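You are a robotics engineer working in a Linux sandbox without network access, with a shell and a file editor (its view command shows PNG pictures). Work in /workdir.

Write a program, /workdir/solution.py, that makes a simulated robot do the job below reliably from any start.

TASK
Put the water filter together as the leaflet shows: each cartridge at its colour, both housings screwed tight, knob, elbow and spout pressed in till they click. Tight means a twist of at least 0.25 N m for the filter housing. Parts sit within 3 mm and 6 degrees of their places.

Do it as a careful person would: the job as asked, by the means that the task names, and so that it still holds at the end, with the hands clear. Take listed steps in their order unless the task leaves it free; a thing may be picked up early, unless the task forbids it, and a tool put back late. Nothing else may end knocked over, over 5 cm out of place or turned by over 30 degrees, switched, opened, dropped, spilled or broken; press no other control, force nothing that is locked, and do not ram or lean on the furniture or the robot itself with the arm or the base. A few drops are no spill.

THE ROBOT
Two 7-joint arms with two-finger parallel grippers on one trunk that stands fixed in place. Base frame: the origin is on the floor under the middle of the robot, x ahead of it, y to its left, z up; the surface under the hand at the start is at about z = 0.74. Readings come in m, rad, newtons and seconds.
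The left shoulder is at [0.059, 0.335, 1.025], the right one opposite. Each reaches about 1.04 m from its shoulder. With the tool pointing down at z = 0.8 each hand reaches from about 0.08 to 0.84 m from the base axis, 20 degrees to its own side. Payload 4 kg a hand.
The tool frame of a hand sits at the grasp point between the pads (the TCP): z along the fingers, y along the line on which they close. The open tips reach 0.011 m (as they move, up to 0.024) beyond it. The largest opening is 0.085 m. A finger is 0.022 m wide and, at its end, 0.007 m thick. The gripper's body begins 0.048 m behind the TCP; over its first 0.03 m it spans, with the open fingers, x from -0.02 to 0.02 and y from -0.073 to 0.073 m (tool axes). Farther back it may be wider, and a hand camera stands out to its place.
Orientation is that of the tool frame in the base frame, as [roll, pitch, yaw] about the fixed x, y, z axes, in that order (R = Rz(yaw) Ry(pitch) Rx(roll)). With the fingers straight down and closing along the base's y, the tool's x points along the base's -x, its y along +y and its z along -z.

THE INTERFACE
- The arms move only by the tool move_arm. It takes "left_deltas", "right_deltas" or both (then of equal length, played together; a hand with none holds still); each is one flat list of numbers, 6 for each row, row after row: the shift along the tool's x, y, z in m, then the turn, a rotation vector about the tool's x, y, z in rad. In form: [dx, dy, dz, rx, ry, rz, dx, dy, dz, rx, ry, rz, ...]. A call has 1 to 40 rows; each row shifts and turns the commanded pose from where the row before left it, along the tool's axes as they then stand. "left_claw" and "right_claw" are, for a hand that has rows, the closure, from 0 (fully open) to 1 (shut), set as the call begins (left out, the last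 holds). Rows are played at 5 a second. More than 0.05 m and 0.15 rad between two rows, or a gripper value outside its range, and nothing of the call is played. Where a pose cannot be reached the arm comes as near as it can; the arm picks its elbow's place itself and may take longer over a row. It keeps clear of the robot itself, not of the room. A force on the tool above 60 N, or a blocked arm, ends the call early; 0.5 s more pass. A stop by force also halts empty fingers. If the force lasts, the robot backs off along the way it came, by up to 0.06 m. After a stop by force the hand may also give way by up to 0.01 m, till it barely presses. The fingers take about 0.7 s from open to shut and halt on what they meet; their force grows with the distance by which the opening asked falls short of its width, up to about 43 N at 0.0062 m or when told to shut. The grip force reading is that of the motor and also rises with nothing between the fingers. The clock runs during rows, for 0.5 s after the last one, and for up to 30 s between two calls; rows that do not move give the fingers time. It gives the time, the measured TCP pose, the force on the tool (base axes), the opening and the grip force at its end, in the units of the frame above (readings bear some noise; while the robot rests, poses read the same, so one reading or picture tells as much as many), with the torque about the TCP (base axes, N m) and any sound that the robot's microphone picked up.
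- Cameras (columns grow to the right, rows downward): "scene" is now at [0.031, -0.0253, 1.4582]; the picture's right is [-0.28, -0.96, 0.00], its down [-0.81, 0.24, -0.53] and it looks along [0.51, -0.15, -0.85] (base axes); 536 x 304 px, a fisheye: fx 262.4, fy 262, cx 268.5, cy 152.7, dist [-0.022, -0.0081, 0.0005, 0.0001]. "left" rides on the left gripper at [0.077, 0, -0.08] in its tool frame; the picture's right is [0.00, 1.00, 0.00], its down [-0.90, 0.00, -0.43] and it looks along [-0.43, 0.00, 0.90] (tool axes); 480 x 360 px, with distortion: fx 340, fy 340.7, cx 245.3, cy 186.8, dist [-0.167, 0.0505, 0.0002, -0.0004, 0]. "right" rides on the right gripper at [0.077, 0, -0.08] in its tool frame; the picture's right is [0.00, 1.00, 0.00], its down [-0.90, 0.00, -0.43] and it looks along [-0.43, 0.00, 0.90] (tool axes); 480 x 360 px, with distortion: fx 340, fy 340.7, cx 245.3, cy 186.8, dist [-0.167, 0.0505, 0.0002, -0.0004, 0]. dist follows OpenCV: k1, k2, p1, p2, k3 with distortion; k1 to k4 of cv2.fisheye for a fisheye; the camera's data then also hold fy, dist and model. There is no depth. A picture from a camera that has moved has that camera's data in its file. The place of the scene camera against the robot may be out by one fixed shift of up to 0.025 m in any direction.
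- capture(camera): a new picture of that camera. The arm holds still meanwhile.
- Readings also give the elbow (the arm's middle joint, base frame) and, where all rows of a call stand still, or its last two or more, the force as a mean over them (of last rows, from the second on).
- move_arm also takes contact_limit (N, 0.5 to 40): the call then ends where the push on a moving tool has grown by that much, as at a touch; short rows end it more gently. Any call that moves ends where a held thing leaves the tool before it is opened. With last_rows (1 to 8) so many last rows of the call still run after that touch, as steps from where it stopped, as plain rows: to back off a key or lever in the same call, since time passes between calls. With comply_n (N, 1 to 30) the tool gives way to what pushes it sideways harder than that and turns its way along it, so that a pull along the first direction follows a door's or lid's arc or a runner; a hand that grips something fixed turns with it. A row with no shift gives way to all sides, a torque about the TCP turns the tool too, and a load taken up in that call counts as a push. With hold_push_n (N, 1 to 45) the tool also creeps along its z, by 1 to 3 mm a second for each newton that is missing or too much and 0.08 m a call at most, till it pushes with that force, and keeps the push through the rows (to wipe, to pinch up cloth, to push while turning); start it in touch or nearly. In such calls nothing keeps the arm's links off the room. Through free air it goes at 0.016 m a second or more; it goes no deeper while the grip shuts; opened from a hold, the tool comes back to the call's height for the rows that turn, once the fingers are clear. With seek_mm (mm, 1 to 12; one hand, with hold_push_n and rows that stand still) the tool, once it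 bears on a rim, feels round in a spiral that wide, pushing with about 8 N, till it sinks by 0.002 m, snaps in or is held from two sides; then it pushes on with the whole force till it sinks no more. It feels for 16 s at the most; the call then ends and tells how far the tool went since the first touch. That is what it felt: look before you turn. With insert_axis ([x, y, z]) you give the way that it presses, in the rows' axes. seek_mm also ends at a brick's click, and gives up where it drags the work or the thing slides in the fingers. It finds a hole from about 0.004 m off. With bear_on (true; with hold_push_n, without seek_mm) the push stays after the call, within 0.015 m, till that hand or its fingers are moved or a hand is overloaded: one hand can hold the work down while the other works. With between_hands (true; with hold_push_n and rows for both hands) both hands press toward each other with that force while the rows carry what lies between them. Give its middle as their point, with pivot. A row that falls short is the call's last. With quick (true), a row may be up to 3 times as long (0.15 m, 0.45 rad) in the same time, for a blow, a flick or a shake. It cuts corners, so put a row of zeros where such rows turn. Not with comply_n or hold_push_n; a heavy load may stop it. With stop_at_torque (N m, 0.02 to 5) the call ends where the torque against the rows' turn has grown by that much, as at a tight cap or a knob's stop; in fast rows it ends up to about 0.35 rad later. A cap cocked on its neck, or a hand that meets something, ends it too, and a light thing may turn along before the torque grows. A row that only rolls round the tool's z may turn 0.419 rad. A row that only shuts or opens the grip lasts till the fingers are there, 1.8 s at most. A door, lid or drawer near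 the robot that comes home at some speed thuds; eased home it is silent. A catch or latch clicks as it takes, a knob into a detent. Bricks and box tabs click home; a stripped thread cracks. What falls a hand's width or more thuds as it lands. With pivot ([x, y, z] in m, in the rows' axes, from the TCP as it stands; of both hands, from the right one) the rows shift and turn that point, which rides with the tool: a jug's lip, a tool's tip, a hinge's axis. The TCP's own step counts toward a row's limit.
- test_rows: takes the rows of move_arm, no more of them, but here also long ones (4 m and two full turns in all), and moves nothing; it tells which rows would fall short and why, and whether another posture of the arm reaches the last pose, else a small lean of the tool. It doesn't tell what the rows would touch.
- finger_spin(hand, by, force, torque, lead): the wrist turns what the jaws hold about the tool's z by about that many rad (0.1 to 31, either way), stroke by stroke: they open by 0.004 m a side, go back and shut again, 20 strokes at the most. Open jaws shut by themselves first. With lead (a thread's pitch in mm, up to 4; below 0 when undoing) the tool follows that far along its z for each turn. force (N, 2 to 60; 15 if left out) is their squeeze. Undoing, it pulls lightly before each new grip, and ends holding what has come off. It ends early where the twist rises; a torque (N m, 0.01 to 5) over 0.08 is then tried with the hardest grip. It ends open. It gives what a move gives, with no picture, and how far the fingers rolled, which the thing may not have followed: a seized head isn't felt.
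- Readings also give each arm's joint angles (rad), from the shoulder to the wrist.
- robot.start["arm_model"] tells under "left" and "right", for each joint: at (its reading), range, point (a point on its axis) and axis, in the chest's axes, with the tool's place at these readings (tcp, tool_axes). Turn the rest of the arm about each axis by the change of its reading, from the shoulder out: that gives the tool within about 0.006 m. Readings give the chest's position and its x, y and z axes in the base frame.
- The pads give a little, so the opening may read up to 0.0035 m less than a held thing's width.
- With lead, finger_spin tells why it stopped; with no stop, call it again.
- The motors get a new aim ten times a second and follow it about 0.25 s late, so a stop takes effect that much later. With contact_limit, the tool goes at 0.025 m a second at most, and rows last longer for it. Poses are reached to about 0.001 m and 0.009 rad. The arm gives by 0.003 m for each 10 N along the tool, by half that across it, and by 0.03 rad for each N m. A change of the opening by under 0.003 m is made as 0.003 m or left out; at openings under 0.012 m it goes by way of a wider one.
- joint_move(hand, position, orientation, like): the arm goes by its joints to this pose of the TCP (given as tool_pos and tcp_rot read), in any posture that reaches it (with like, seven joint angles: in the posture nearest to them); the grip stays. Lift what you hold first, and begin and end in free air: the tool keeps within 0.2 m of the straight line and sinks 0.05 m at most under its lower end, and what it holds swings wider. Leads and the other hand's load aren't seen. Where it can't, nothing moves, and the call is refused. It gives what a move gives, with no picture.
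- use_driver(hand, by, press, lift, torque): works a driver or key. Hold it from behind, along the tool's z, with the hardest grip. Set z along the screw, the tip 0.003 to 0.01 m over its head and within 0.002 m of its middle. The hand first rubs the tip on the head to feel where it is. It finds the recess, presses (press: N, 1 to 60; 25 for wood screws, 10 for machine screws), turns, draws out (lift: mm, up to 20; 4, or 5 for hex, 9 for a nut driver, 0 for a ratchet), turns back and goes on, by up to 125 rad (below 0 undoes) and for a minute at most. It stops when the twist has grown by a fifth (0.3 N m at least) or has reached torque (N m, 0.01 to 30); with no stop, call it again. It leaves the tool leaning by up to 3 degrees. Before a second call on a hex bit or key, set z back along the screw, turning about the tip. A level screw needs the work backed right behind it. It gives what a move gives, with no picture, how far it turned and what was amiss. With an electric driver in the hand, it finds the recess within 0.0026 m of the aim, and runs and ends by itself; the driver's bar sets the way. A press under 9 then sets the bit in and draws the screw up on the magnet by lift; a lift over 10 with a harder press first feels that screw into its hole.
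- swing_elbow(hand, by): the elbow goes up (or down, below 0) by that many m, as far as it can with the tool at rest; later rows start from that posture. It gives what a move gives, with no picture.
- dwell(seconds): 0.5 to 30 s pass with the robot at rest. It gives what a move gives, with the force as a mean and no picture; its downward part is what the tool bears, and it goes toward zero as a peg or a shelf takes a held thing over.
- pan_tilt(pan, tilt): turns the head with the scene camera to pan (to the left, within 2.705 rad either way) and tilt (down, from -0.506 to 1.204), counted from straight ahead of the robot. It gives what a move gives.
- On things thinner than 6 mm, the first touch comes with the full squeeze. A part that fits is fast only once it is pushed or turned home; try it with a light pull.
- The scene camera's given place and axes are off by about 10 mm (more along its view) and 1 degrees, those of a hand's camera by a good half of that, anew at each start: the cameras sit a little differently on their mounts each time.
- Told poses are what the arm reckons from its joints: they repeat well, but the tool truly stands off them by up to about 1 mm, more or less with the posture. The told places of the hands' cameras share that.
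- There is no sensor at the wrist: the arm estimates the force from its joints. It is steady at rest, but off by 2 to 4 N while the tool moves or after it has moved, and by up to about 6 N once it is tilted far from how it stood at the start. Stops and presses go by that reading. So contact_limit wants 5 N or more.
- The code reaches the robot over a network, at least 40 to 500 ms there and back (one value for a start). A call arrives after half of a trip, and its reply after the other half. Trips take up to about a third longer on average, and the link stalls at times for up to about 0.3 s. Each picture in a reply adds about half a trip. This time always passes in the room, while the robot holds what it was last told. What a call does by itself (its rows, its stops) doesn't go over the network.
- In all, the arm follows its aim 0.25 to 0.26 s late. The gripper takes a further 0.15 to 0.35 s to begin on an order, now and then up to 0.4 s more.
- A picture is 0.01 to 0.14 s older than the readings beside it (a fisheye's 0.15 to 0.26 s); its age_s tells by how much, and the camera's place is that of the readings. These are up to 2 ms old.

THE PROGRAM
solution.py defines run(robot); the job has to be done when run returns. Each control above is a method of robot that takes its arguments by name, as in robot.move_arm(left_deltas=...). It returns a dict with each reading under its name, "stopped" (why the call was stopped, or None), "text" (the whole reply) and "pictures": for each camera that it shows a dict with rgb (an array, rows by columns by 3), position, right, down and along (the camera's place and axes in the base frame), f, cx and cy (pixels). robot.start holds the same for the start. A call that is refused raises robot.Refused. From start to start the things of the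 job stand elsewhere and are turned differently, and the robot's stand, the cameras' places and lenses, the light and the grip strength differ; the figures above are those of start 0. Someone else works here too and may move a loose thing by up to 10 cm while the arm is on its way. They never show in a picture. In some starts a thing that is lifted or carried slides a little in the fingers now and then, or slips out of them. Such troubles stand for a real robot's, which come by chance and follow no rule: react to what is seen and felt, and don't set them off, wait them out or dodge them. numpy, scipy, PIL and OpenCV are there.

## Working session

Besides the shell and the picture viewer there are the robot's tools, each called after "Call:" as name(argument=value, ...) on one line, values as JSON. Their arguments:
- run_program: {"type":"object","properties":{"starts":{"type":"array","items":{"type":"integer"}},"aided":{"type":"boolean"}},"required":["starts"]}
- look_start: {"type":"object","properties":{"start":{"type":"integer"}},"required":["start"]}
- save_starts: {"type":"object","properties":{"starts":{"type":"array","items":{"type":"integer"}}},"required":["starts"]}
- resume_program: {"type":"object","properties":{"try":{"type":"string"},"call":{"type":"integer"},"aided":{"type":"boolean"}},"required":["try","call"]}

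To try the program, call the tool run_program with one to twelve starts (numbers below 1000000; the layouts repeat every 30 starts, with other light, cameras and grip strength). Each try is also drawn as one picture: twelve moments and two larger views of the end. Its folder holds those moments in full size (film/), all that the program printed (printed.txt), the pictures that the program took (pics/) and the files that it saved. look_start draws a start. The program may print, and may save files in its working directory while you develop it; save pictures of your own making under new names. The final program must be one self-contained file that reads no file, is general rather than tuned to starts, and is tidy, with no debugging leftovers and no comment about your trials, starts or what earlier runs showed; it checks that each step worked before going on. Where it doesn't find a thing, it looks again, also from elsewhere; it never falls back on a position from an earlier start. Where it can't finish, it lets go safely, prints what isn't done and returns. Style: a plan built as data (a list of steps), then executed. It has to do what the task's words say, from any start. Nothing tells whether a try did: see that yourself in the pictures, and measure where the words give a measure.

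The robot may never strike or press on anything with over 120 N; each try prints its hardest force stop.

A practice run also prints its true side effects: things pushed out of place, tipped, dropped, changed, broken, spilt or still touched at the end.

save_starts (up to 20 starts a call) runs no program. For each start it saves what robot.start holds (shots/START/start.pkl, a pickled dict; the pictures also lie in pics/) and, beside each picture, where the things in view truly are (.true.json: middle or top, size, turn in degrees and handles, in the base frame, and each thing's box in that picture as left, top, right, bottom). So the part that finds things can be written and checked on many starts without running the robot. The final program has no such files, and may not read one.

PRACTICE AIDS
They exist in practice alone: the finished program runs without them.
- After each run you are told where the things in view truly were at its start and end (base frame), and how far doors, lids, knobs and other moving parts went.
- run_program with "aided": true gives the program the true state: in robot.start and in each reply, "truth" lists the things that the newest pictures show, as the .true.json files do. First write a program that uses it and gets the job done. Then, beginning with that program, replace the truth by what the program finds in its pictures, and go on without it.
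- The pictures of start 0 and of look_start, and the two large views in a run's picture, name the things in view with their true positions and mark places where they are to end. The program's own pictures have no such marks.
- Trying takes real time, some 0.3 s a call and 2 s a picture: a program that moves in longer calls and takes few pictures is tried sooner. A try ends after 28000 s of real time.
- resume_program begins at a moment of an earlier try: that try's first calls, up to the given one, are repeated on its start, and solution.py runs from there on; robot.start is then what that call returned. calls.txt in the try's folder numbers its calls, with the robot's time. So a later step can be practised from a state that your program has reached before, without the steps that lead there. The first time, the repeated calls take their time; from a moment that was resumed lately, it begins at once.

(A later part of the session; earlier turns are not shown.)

View /workdir/v/a.png

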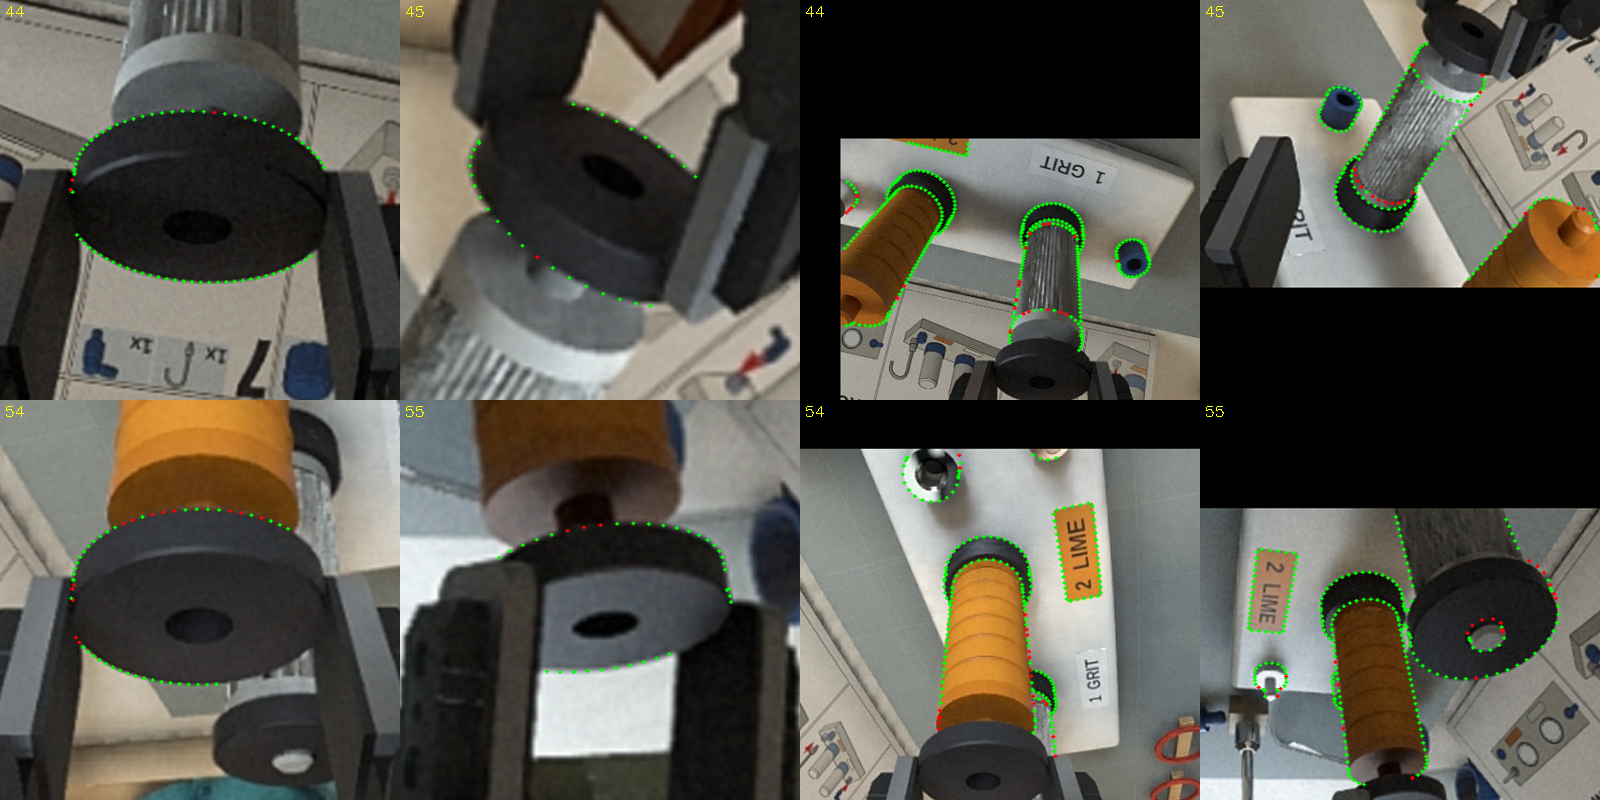

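```bash
cd /workdir; wc -l src/*; cat src/75_job.py src/80_plan.py
```

```text
    10 src/00_head.py
    95 src/10_geometry.py
   167 src/20_solids.py
    51 src/30_things.py
    85 src/35_kinds.py
    89 src/40_arm.py
   211 src/50_view.py
   164 src/55_search.py
   174 src/57_scene.py
   241 src/60_motion.py
   214 src/62_grips.py
   169 src/70_lookout.py
   328 src/75_job.py
    42 src/80_plan.py
  2040 total
# ---------------------------------------------------------------- the work

STROKE, TIGHT = 2.1, 0.5
WIPE = mm((-2, 5), (-2, 0.5), (1, -4), (2, -12))


def deviation(T, seat, kind):
    """How far a pose is from a seat: sideways, upwards and in its turn."""
    shift, turn = np.split(difference(seat, T), 2)
    return np.hypot(*shift[:2]), shift[2], angle_between(T[:3, 2], seat[:3, 2]) if kind.round else np.linalg.norm(turn)


class Job(Lookout):
    """Takes the parts up and fits them to the base."""

    def seat_of(self, step):
        return self.scene.base.T @ pose(p=mm(*step.seat))

    def look_at_seat(self, hands, step, height):
        """Views from these hands of a spot over a seat, each set right by what it shows of the base."""
        point = mm(*step.seat) + height * UP
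        views = [view for view in map(self.view, hands)
                 if view.camera.inside(view.project(place(self.scene.base.T, point)), -60)]
        views = self.scene.track_base(views, point)
        if not views:
            raise Mishap("the base is not where it was")
        return views

    # Picking up, passing on and putting down.

    def close_in(self, hand, part, grip, distances, locate):
        """Nears a part along the fingers, measuring its place anew before each leg, and grips it."""
        for distance in distances:
            locate()
            if hand.feel(backed(part.T @ grip.T, distance)) > 0.004:
                raise Mishap(f"the {hand.side} hand met something on its way to the {part.kind.name}")
        hand.shut(grip.width)

    def take(self, hand, part, grip):
        way_out, views, planned = FITTINGS[part.kind].way_out, [], part.T

        def locate():
            views.append(self.view(hand))
            if not self.scene.track(part, views, STANDING if planned[2, 2] > 0.9995 else LYING):
                part.lose()
                raise Mishap(f"the {part.kind.name} is not where it was")
            if np.linalg.norm(part.middle - place(planned, part.kind.middle)) > 0.007:
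                raise Mishap(f"the {part.kind.name} has moved")

        self.park(self.other(hand))
        hand.jaws(grip.opening)
        self.travel(hand, way_out(part.T @ grip.T))
        self.close_in(hand, part, grip, (0.035, -0.0015 if part.kind in (SEAL, CENTRER) else 0.0), locate)
        part.rest, part.fast = part.T[:3, :3], False
        hand.part, hand.grip, hand.refuge = part, grip, way_out(hand.T)[-1]
        hand.slide(hand.refuge, within=0.004)

    def let_go(self, hand, release):
        hand.part = None
        hand.jaws(hand.grip.width + release)
        hand.refuge = backed(hand.T, 0.075)
        hand.slide(hand.refuge, within=0.004)

    def measure_grip(self, hand, views):
        part = hand.part
        part.T = hand.T @ inverse(hand.grip.T)
        if not self.scene.track(part, views, HELD, hand.T[:3, :3]):
            raise Mishap(f"the {part.kind.name} cannot be made out in the fingers")
        hand.grip = hand.grip._replace(T=inverse(part.T) @ hand.T)

    def hand_over(self, giver, grip):
        """Holds the part out, so that the other hand takes it with this grip."""
        taker, part, count = self.other(giver), giver.part, 4000
        spots = pose(Rotation.random(count, self.chance).as_matrix(),
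                     self.chance.uniform(mm(430, -150, 880), mm(700, 150, 1080), (count, 3)))
        ways = {giver: lambda T: [T, backed(T, 0.075)], taker: lambda T: [backed(T, 0.09), T]}
        cost = 3 * spots[:, 2, 3]
        for hand, held in (giver, giver.grip), (taker, grip):
            usable = np.isfinite(cost)
            tools = spots[usable] @ held.T
            cost[usable] += rated(hand, tools[None], [held[1:]], ways[hand], self.fixtures(part), 1.9, 0.03)[0]
            cost[usable] += 10 * np.maximum(0.15 - hand.outward * backed(tools, hand.arm.hand)[:, 1, 3], 0)
        if not np.isfinite(cost.min()):
            raise Mishap("the hands find no place to meet")
        self.park(taker)
        self.travel(giver, ways[giver](spots[cost.argmin()] @ giver.grip.T))
        taker.jaws(grip.opening)
        self.travel(taker, ways[taker](part.T @ grip.T))
        self.close_in(taker, part, grip, (0.03, 0.0), lambda: self.measure_grip(giver, list(map(self.view, self.hands))))
        taker.part, taker.grip, taker.refuge = part, grip, None
        self.let_go(giver, FITTINGS[part.kind].release)

    def set_down(self, hand, planner=None):
        """Lays the held part on a free spot of the board; with a planner, on one from which it can be fitted."""
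        part, board, count = hand.part, self.scene.board, 1500
        kind, fitting, upright = part.kind, FITTINGS[part.kind], self.chance.random(count) < 0.3
        R = about(2, self.chance.uniform(-np.pi, np.pi, count)) @ np.where(upright[:, None, None], np.eye(3), part.rest)
        T = pose(R, apply(board.T, self.chance.uniform(mm(-260, -120, 0), mm(260, 80, 0), (count, 3))) - R @ kind.middle)
        lowest = (apply(T, kind.balls[:, :3])[..., 2] - kind.balls[:, 3]).min(axis=1)
        T = shifted(T, (board.T[2, 3] + BOARD_TOP / 1000 + 0.002 - lowest)[:, None] * UP)
        obstacles = self.fixtures(part)
        around = Solids(self.scene.solids(part, board)[1:] + board.solids()[2:])
        room = (around.distance(apply(T, kind.balls[:, :3]), 0.1) - kind.balls[:, 3]).min(axis=1)
        cost = rated(hand, (T @ hand.grip.T)[None], [hand.grip[1:]], fitting.way_out, obstacles, 1.65, 0.0)[0]
        cost += np.where(room > 0.015, -15 * room, np.inf) + upright * (3.0 if kind.stem else 0.3)
        cost += 4 * np.linalg.norm(T[:, :2, 3] - mm(550, 0), axis=1) + self.chance.random(count) * 0.5
        best = [k for k in np.argsort(cost)[:6] if np.isfinite(cost[k])]
        if not best:
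            raise Mishap(f"there is no free spot for the {kind.name}")
        spot = T[next((k for k in best if planner and np.isfinite(planner.best_pick(T[k], obstacles)[0])), best[0])]
        tool = spot @ hand.grip.T
        self.park(self.other(hand))
        self.travel(hand, fitting.way_out(tool)[::-1])
        hand.feel(shifted(tool, -0.003 * UP))
        self.let_go(hand, fitting.release)
        if not self.scene.track(part, [self.view(hand)], ADRIFT):
            part.lose()

    # Fitting.

    def fetch(self, step, planner):
        """Picks up the part of the step's kind that suits its seat best; returns the hand that holds it."""
        options, parts = [], [part for part in self.scene.parts if part.kind is step.kind and part.T is not None]
        in_the_way = [part for part in parts if deviation(part.T, self.seat_of(step), part.kind)[0] < 0.04]
        for part in in_the_way or parts:
            cost, hand, grip = planner.best_pick(part.T, self.fixtures(part))
            if hand is None:
                cost, hand, grip = planner.any_pick(part.T, self.fixtures(part), self.chance)
                cost += 10
            towards_seat = np.sign(step.seat[0]) * place(inverse(self.scene.base.T), part.middle)[0]
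            options.append((cost - 6 * towards_seat, hand, part, grip))
        _, hand, part, grip = min(options, key=lambda option: option[0])
        if hand is None:
            part.lose()
            raise Mishap(f"there is no way to grip the {part.kind.name}")
        self.take(hand, part, grip)
        return hand

    def bring(self, step):
        """Gets a part to the step's seat, passing it from hand to hand or laying it down anew if need be."""
        planner = Planner(self.hands, FITTINGS[step.kind], self.seat_of(step))
        for _ in range(5):
            hand = next((hand for hand in self.hands if hand.part), None)
            if hand is None:
                self.find_lost(step.kind)
                hand = self.fetch(step, planner)
            part, obstacles = hand.part, self.fixtures(hand.part)
            cost, tool = planner.best_seating(hand, hand.grip, obstacles)
            passing, grip = planner.best_taking(self.other(hand), hand.grip, obstacles) if cost > 1.5 else (np.inf, None)
            if passing < cost:
                self.hand_over(hand, grip)
            elif np.isfinite(cost):
                self.insert(hand, step, tool)
                return part
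            else:
                self.set_down(hand, planner)
        raise Mishap(f"the {step.kind.name} could not be got into a grip that fits")

    def line_up(self, hand, step, height):
        """Brings the held part right over its seat, at this height; returns the tool's pose that would seat it."""
        part, fitting = hand.part, FITTINGS[step.kind]
        for _ in range(5):
            self.measure_grip(hand, self.look_at_seat([hand, self.other(hand)], step, height))
            seat = self.seat_of(step)
            if part.kind.round:
                seat = pose(frame(seat[:3, 2], part.T[:3, 0]), seat[:3, 3])
            tool = seat @ hand.grip.T
            aside, above, turn = deviation(part.T, seat, part.kind)
            if aside < 0.0007 and turn < 0.03 and above < height + 0.004:
                break
            cost = hand.rate([T[None] for T in fitting.way_in(tool)], hand_balls(hand.width), self.fixtures(part),
                             fitting.room - 0.002)
            if not np.isfinite(cost[0]):
                raise Mishap(f"the {part.kind.name} has shifted in the fingers")
            hand.feel(shifted(tool, height * UP))
        return tool

    def lower(self, hand, tool, height, enough):
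        """Lowers the held part towards this height over its seat, feeling for the way in if it sticks."""
        for seeking in (False, True):
            if seeking:
                hand.seek()
                tool = pose(tool[:3, :3], np.r_[hand.T[:2, 3], tool[2, 3]])
            hand.feel(shifted(tool, height * UP))
            if hand.T[2, 3] - tool[2, 3] < enough:
                return
        raise Mishap(f"the {hand.part.kind.name} did not go in")

    def insert(self, hand, step, tool):
        part, fitting, watcher, clicks = hand.part, FITTINGS[step.kind], self.other(hand), hand.clicks
        way, seat = fitting.way_in(tool), self.seat_of(step)
        self.park(watcher)
        self.travel(hand, way)
        heights = *fitting.entries, fitting.entries[0] + 0.015, *[fitting.entries[0] + part.kind.middle[2]] * (part.kind is SPOUT)
        self.watch(watcher, [place(seat, height * UP) for height in heights], [(way[1] @ hand.mount)[:3, 3]],
                   [item for T in way[1:] for item in hand_solids(T, hand.width + 0.01)])
        for entry, following in zip(fitting.entries, (*fitting.entries[1:], None)):
            tool = self.line_up(hand, step, entry + 0.004)
            if following:
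                self.lower(hand, tool, following + 0.004, following + 0.01)
        self.lower(hand, tool, fitting.rest - 0.003, fitting.sunk)
        if fitting.push and hand.clicks == clicks:
            hand.push(fitting.push)
        part.fast = hand.clicks > clicks
        self.let_go(hand, fitting.release)

    def inspect(self, part, step):
        """Measures where a part lies that has been let go at its seat."""
        views = self.look_at_seat(self.hands, step, part.kind.heart[2])
        if not self.scene.track(part, views, ADRIFT, elsewhere=[self.seat_of(step)]):
            part.lose()
            raise Mishap(f"the {part.kind.name} is not at its seat")

    # Finishing what is on its seat but not yet home.

    def reach_over(self, part, step, offset, holds, gap, way=lambda T: [T]):
        """Brings the hand that is best placed just over a spot by a part's seat; returns it and the tool's pose there."""
        grips, seat = Grips(part.kind, holds, (gap,)), shifted(self.seat_of(step), offset)
        tools = seat @ grips.T
        costs = np.array([rated(hand, tools, grips.jaws, lambda T: [shifted(T, 0.06 * UP), *way(T)], self.fixtures(part), 0.8)
                          for hand in self.hands]) + grips.cost[:, None]
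        if not np.isfinite(costs.min()):
            raise Mishap(f"no hand reaches the {part.kind.name} at its seat")
        side, *index = cheapest(costs)
        hand, grip = self.hands[side], grips.one(*index)
        self.park(self.other(hand))
        hand.jaws(grip.opening)
        self.travel(hand, [shifted(seat @ grip.T, 0.06 * UP), *way(seat @ grip.T)])
        self.look_at_seat([hand], step, 0.0)
        return hand, shifted(self.seat_of(step), offset) @ grip.T

    def leave(self, hand, part, step):
        """Lifts the hand off a part, and sets the other one to watch it as well."""
        hand.slide(hand.refuge, within=0.004)
        self.watch(self.other(hand), [place(self.seat_of(step), part.kind.heart)], [(hand.T @ hand.mount)[:3, 3]])

    def slip_down(self, part, step):
        """Wipes the high side of a sealing ring over the edge of its boss, with the closed fingertips."""
        out = unit((self.seat_of(step)[:3, 3] - place(part.T, 0.024 * UP)) * (1, 1, 0))
        hand, tool = self.reach_over(part, step, 0.023 * out + 0.018 * UP, from_above(0, 5.7, steepest=20), 0)
        first, *rest = (shifted(tool, r * out + z * UP) for r, z in WIPE)
        hand.feel(first)
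        hand.feel(*rest, step=0.002, force=18.0)
        self.leave(hand, part, step)

    def click_in(self, part, step):
        """Presses on a part's top with the closed fingertips."""
        fitting = FITTINGS[part.kind]
        hand, tool = self.reach_over(part, step, 0 * UP, from_above(0, fitting.top + 5.7, steepest=30), 0)
        clicks = hand.clicks
        hand.feel(shifted(tool, 0.015 * UP), shifted(tool, -0.003 * UP))
        if hand.clicks == clicks:
            hand.push(52.0)
        part.fast = hand.clicks > clicks
        self.leave(hand, part, step)

    def screw_tight(self, part, step):
        """Turns a housing down its thread, stroke by stroke, till it resists."""
        def arc(T, count=5):
            axis = self.seat_of(step)
            return [axis @ pose(about(2, -STROKE * k), -0.0012 * k * UP) @ inverse(axis) @ T for k in np.linspace(0, 1, count)]

        height = deviation(part.T, self.seat_of(step), part.kind)[1]
        hand, tool = self.reach_over(part, step, height * UP, from_above(48.5, 90, 14, steepest=20), 6, arc)
        if hand.feel(shifted(tool, 0.04 * UP), tool) > 0.004:
            raise Mishap("the fingers did not get round the housing")
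        stroke, opening = arc(tool, 17), hand.opening
        for _ in range(16):
            hand.shut(0.048)
            idle = hand.torque[2]
            hand.play(stroke[1:], 0.03, stop_at_torque=TIGHT)
            part.fast = hand.torque[2] - idle > 0.8 * TIGHT
            hand.jaws(opening)
            if part.fast:
                break
            turned = np.argmin([np.linalg.norm(difference(hand.T, T)) for T in stroke])
            hand.play(stroke[turned::-1], 0.03)
        hand.refuge = shifted(hand.T, 0.06 * UP)
        self.leave(hand, part, step)

    # Steps.

    def is_on(self, part, step):
        """Whether a part is on its guide, if not yet home."""
        aside, above, turn = deviation(part.T, self.seat_of(step), part.kind)
        return aside < 0.005 and above < FITTINGS[part.kind].sunk + 0.002 and turn < (0.45 if part.kind is SEAL else 0.1)

    def is_home(self, part, step):
        aside, above, turn = deviation(part.T, self.seat_of(step), part.kind)
        return max(aside, above, -above / 2) < 0.0025 and turn < 0.1 and (part.fast or not step.fastened)

    def advance(self, step, afresh):
        """Does what a step still lacks, and checks it; afresh, a part that lies on the seat is taken up again."""
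        for hand in self.hands:
            if hand.part and afresh:
                self.set_down(hand)
        if not any(hand.part for hand in self.hands):
            self.find_lost(step.kind)
        loose = [part for part in self.scene.parts if part.T is not None and all(hand.part is not part for hand in self.hands)]
        part = next((part for part in loose if part.kind is step.kind and self.is_on(part, step)), None)
        if part is None or not part.fast and (afresh and part.kind is not SEAL or not step.finish):
            part = self.bring(step)
            self.inspect(part, step)
        if step.finish and self.is_on(part, step) and not self.is_home(part, step):
            step.finish(self, part, step)
            self.inspect(part, step)
        if not self.is_home(part, step):
            raise Mishap(f"the {part.kind.name} is not home")
        self.scene.join(part, pose(p=mm(*step.seat)))

    def recover(self):
        """Takes both hands back into free air."""
        self.keep_above(None)
        for hand in self.hands:
            if hand.part is None and hand.width < hand.opening - 0.002:
                hand.jaws(hand.opening)
            if hand.refuge is not None and np.linalg.norm(hand.T[:3, 3] - hand.refuge[:3, 3]) > 0.005:
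                hand.play([hand.refuge], 0.02)

    def withdraw(self):
        """Lays down what is still held, and takes the hands clear."""
        for hand in self.hands:
            if hand.part:
                self.set_down(hand)
        for hand in self.hands:
            self.park(hand)


# ---------------------------------------------------------------- the plan

# A seat is given in the base's frame (mm). A fastened part counts as home only after its click or its twist.
Step = namedtuple("Step", "title kind seat finish fastened", defaults=(None, False))
WHITE_BOSS, ORANGE_BOSS = BOSSES["pleated"], BOSSES["resin"]
PLAN = [
    Step("sealing ring round the white boss", SEAL, (*WHITE_BOSS, DECK), Job.slip_down),
    Step("sealing ring round the orange boss", SEAL, (*ORANGE_BOSS, DECK), Job.slip_down),
    Step("pleated cartridge on the white boss", PLEATED, (*WHITE_BOSS, 58)),
    Step("resin cartridge on the orange boss", RESIN, (*ORANGE_BOSS, 58)),
    Step("centring ring on the pleated cartridge", CENTRER, (*WHITE_BOSS, 140)),
    Step("centring ring on the resin cartridge", CENTRER, (*ORANGE_BOSS, 140)),
    Step("housing screwed over the pleated cartridge", HOUSING, (*WHITE_BOSS, 48), Job.screw_tight, True),
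    Step("housing screwed over the resin cartridge", HOUSING, (*ORANGE_BOSS, 48), Job.screw_tight, True),
    Step("knob clicked onto the valve", KNOB, (*VALVE, 50), Job.click_in, True),
    Step("elbow clicked into the blue port", ELBOW, (*INLET, 46), Job.click_in, True),
    Step("spout clicked into the chrome port", SPOUT, (*OUTLET, 46), None, True),
]
ATTEMPTS = 8


def persist(job, title, action, attempts):
    """Tries an action, which is told the attempt's number, till it passes its own checks."""
    for attempt in range(attempts):
        try:
            if attempt:
                job.recover()
            action(attempt)
            return True
        except (Mishap, job.robot.Refused) as trouble:
            print(f"{title}: {trouble}")
    return False


def run(robot):
    job, to_do = Job(robot), list(PLAN)
    if persist(job, "survey", lambda attempt: job.survey(), 2):
        while to_do and persist(job, to_do[0].title, lambda attempt: job.advance(to_do[0], attempt % 3 == 2), ATTEMPTS):
            print("done:", to_do.pop(0).title)
    persist(job, "hands clear", lambda attempt: job.withdraw() if attempt else (job.recover(), job.withdraw()), 3)
    for step in to_do:
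        print("not done:", step.title)
```

```bash
cd /workdir; cat build.sh; cat dev/x2.py; cat dev/spy.py
```

```text
#!/bin/sh
cd /workdir
if [ -n "$1" ]; then cat src/*.py dev/spy.py $2 > solution.py; else cat src/*.py > solution.py; fi
python3 -c "import ast;ast.parse(open('solution.py').read())" && wc -l solution.py


GROUP = {95: 'seal', 96: 'seal', 45: 'stack', 60: 'stack', 68: 'stack', 69: 'stack', 65: 'spout', 66: 'spout', 73: 'spout', 90: 'spout'}.get(START, 'seal')
PLAN[:] = {'seal': PLAN[:2], 'stack': PLAN[2:8], 'small': PLAN[8:], 'spout': PLAN[10:]}[GROUP]
ATTEMPTS = 4
if GROUP == 'seal':
    plain_line_up = Job.line_up
    def line_up(self, hand, step, height):
        a = self.chance.uniform(0, 6.28)
        return shifted(plain_line_up(self, hand, step, height), 0.0015 * np.array([np.cos(a), np.sin(a), 0]))
    Job.line_up = line_up


# ---------------------------------------------------------------- development aids
import os, sys, time, pickle, traceback
START = int(os.getcwd().split('start')[-1])
LOG, DUMP = open('log.txt', 'w'), open('dump.pkl', 'wb')
SPY = dict(t=0.0, n=0, pics=0, truth=[], job=None)
MID = {'swan neck spout': mm(21.5, 0, 63), 'valve knob': mm(0, 0, 10), 'inlet elbow': mm(-8, 0, 22), 'filter base': mm(0, 0, 44)}
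def log(*a): print(f"{SPY['t']:6.1f}", *a, file=LOG, flush=True)
def dump(**k): pickle.dump(dict(k, t=SPY['t'], n=SPY['n']), DUMP); DUMP.flush()
def r_(v, k=1, d=1): return ' '.join(f'{x:.{d}f}' for x in np.ravel(v) * k)
def where():
    f, names = sys._getframe(2), []
    while f:
        if f.f_code.co_name not in ('call', 'rows', 'f', 'g', '<lambda>', 'persist', 'run', 'plain_run', '<module>', 'advance', 'bring', '<listcomp>', '<genexpr>') and 'Mishap' in f.f_globals: names.append(f.f_code.co_name)
        f = f.f_back
    return '/'.join(names[::-1][-4:])
def versus(kind, P):
    ts = [t for tr in SPY['truth'][-2:] for t in tr or [] if t['name'] == kind.name]
    if not ts or P is None: return 'no truth'
    c = place(P, MID.get(kind.name, kind.middle)); t = min(ts[::-1], key=lambda t: round(np.linalg.norm(t['centre'] - c), 2))
    yaw = '' if kind.round else f" yaw {np.degrees(wrapped(np.arctan2(P[1, 0], P[0, 0]) - np.radians(t['yaw']))):.1f}"
    return f"ERR {r_(c - t['centre'], 1000)} tilt {np.degrees(angle_between(P[:3, 2], UP)):.1f}/{t['tilt']}{yaw} true {r_(t['centre'], 1000, 0)}"
class Spy:
    def __init__(s, r): s.r = r; s.start = r.start; s.Refused = r.Refused
    def __getattr__(s, n):
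        def f(**k):
            SPY['n'] += 1
            try: r = getattr(s.r, n)(**k)
            except s.r.Refused as e: log('#', SPY['n'], where(), n, 'REFUSED', str(e)[:150]); raise
            if n == 'capture':
                SPY['pics'] += 1; SPY['truth'].append(r.get('truth')); log('#', SPY['n'], where(), 'pic', SPY['pics'], k['camera']); return r
            SPY['t'] = r['t']; h = k.get('hand') or ('left' if 'left_deltas' in k else 'right')
            job = SPY['job']; p = np.array(r[h + '_tool_pos'])
            if job and job.scene.base.T is not None: p = place(inverse(job.scene.base.T), p)
            opts = ' '.join(f'{a}={b:.2f}' for a, b in k.items() if isinstance(b, (int, float)))
            rows = len(k[h + '_deltas']) // 6 if h + '_deltas' in k else ''
            log('#', SPY['n'], where(), h[0].upper(), n[:5], rows, opts, '| p', r_(p, 1000), '| F', r_(r[h + '_wrist_force']), '| M', r_(r[h + '_ft_torque'], 1, 2), '| w', r_(r[h + '_gripper_width'], 1000), f"g{r[h + '_gripper_force']:.0f}",
                f"STOP {r['stopped'][:70]}" if r['stopped'] else '', f"HEARD {r['heard']}" if r.get('heard') else '')
            return r
        return f
def wrap(cls, name, after):
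    inner = getattr(cls, name)
    def g(*a, **k):
        out = inner(*a, **k); after(out, *a, **k); return out
    setattr(cls, name, g)
def tag(view, self, hand):
    view.number = SPY['pics']; dump(what='view', number=view.number, side=hand.side, told=view.told, tool=view.tool, hands=view.hands, truth=SPY['truth'][-1])
wrap(Lookout, 'view', tag)
def seen(views): return [(v.number, v.told, v.camera.correction) for v in views]
plain_follow = follow
def follow(kind, T, views, others, spread, chance, axes=None):
    c = time.process_time(); fit = plain_follow(kind, T, views, others, spread, chance, axes)
    log('  follow', kind.name, where(), [v.number for v in views], f'share {fit.share:.2f} n {fit.found:.0f} moved', r_(place(fit.T, kind.middle) - place(T, kind.middle), 1000), f'{np.degrees(np.linalg.norm(difference(T, fit.T)[3:])):.1f}deg', versus(kind, fit.T), f'cpu {time.process_time() - c:.1f}')
    dump(what='follow', kind=kind.name, shape=kind.shape.items, T=T, views=seen(views), others=others, spread=spread, axes=axes, out=fit.T, share=fit.share, where=where())
    return fit
def found(ok, self, part, views, near=None):
    SPY['truth'].append([t for v in views for t in SPY['truth'][:] [SPY['index'][v.number]] or []]); SPY['truth'].append(SPY['truth'][-1])
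    log('  find', part.kind.name, len(views), f'rating {part.rating:.2f}', versus(part.kind, part.T))
SPY['index'] = {}
wrap(Lookout, 'view', lambda view, *a: SPY['index'].update({view.number: len(SPY['truth']) - 1}))
wrap(Scene, 'find', found)
wrap(Job, '__init__', lambda out, self, robot: SPY.update(job=self))
wrap(Job, 'survey', lambda out, self: dump(what='scene', B=self.scene.base.T, D=self.scene.board.T, L=self.scene.leaflet.T, Y=self.scene.tray.T, parts=[(p.kind.name, p.T) for p in self.scene.parts], cor={h.side: h.camera.correction for h in self.hands}))
plain_route = Hand.route
def route(hand, goal, obstacles, chance):
    c = time.process_time()
    try: return plain_route(hand, goal, obstacles, chance)
    finally:
        if time.process_time() - c > 2: log('  slow route', where(), f'{time.process_time() - c:.0f} s'); dump(what='route', side=hand.side, q=hand.q, goal=goal, balls=hand.balls(), obstacles=obstacles.items, readings={k: v for k, v in hand.readings.items() if k.startswith(('left', 'right'))})
Hand.route = route
plain_print = print
def print(*a, **k):
    plain_print(*a, **k) if k or not str(a[0]).startswith('done:') else None
    if not k: log('====', *a, f'(cpu {time.process_time():.0f})')
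plain_run = run
def run(robot):
    try: plain_run(Spy(robot))
    except Exception: log(traceback.format_exc()); raise
    plain_print('end', SPY['t'], 'calls', SPY['n'], 'pics', SPY['pics'], 'cpu', round(time.process_time()))
```

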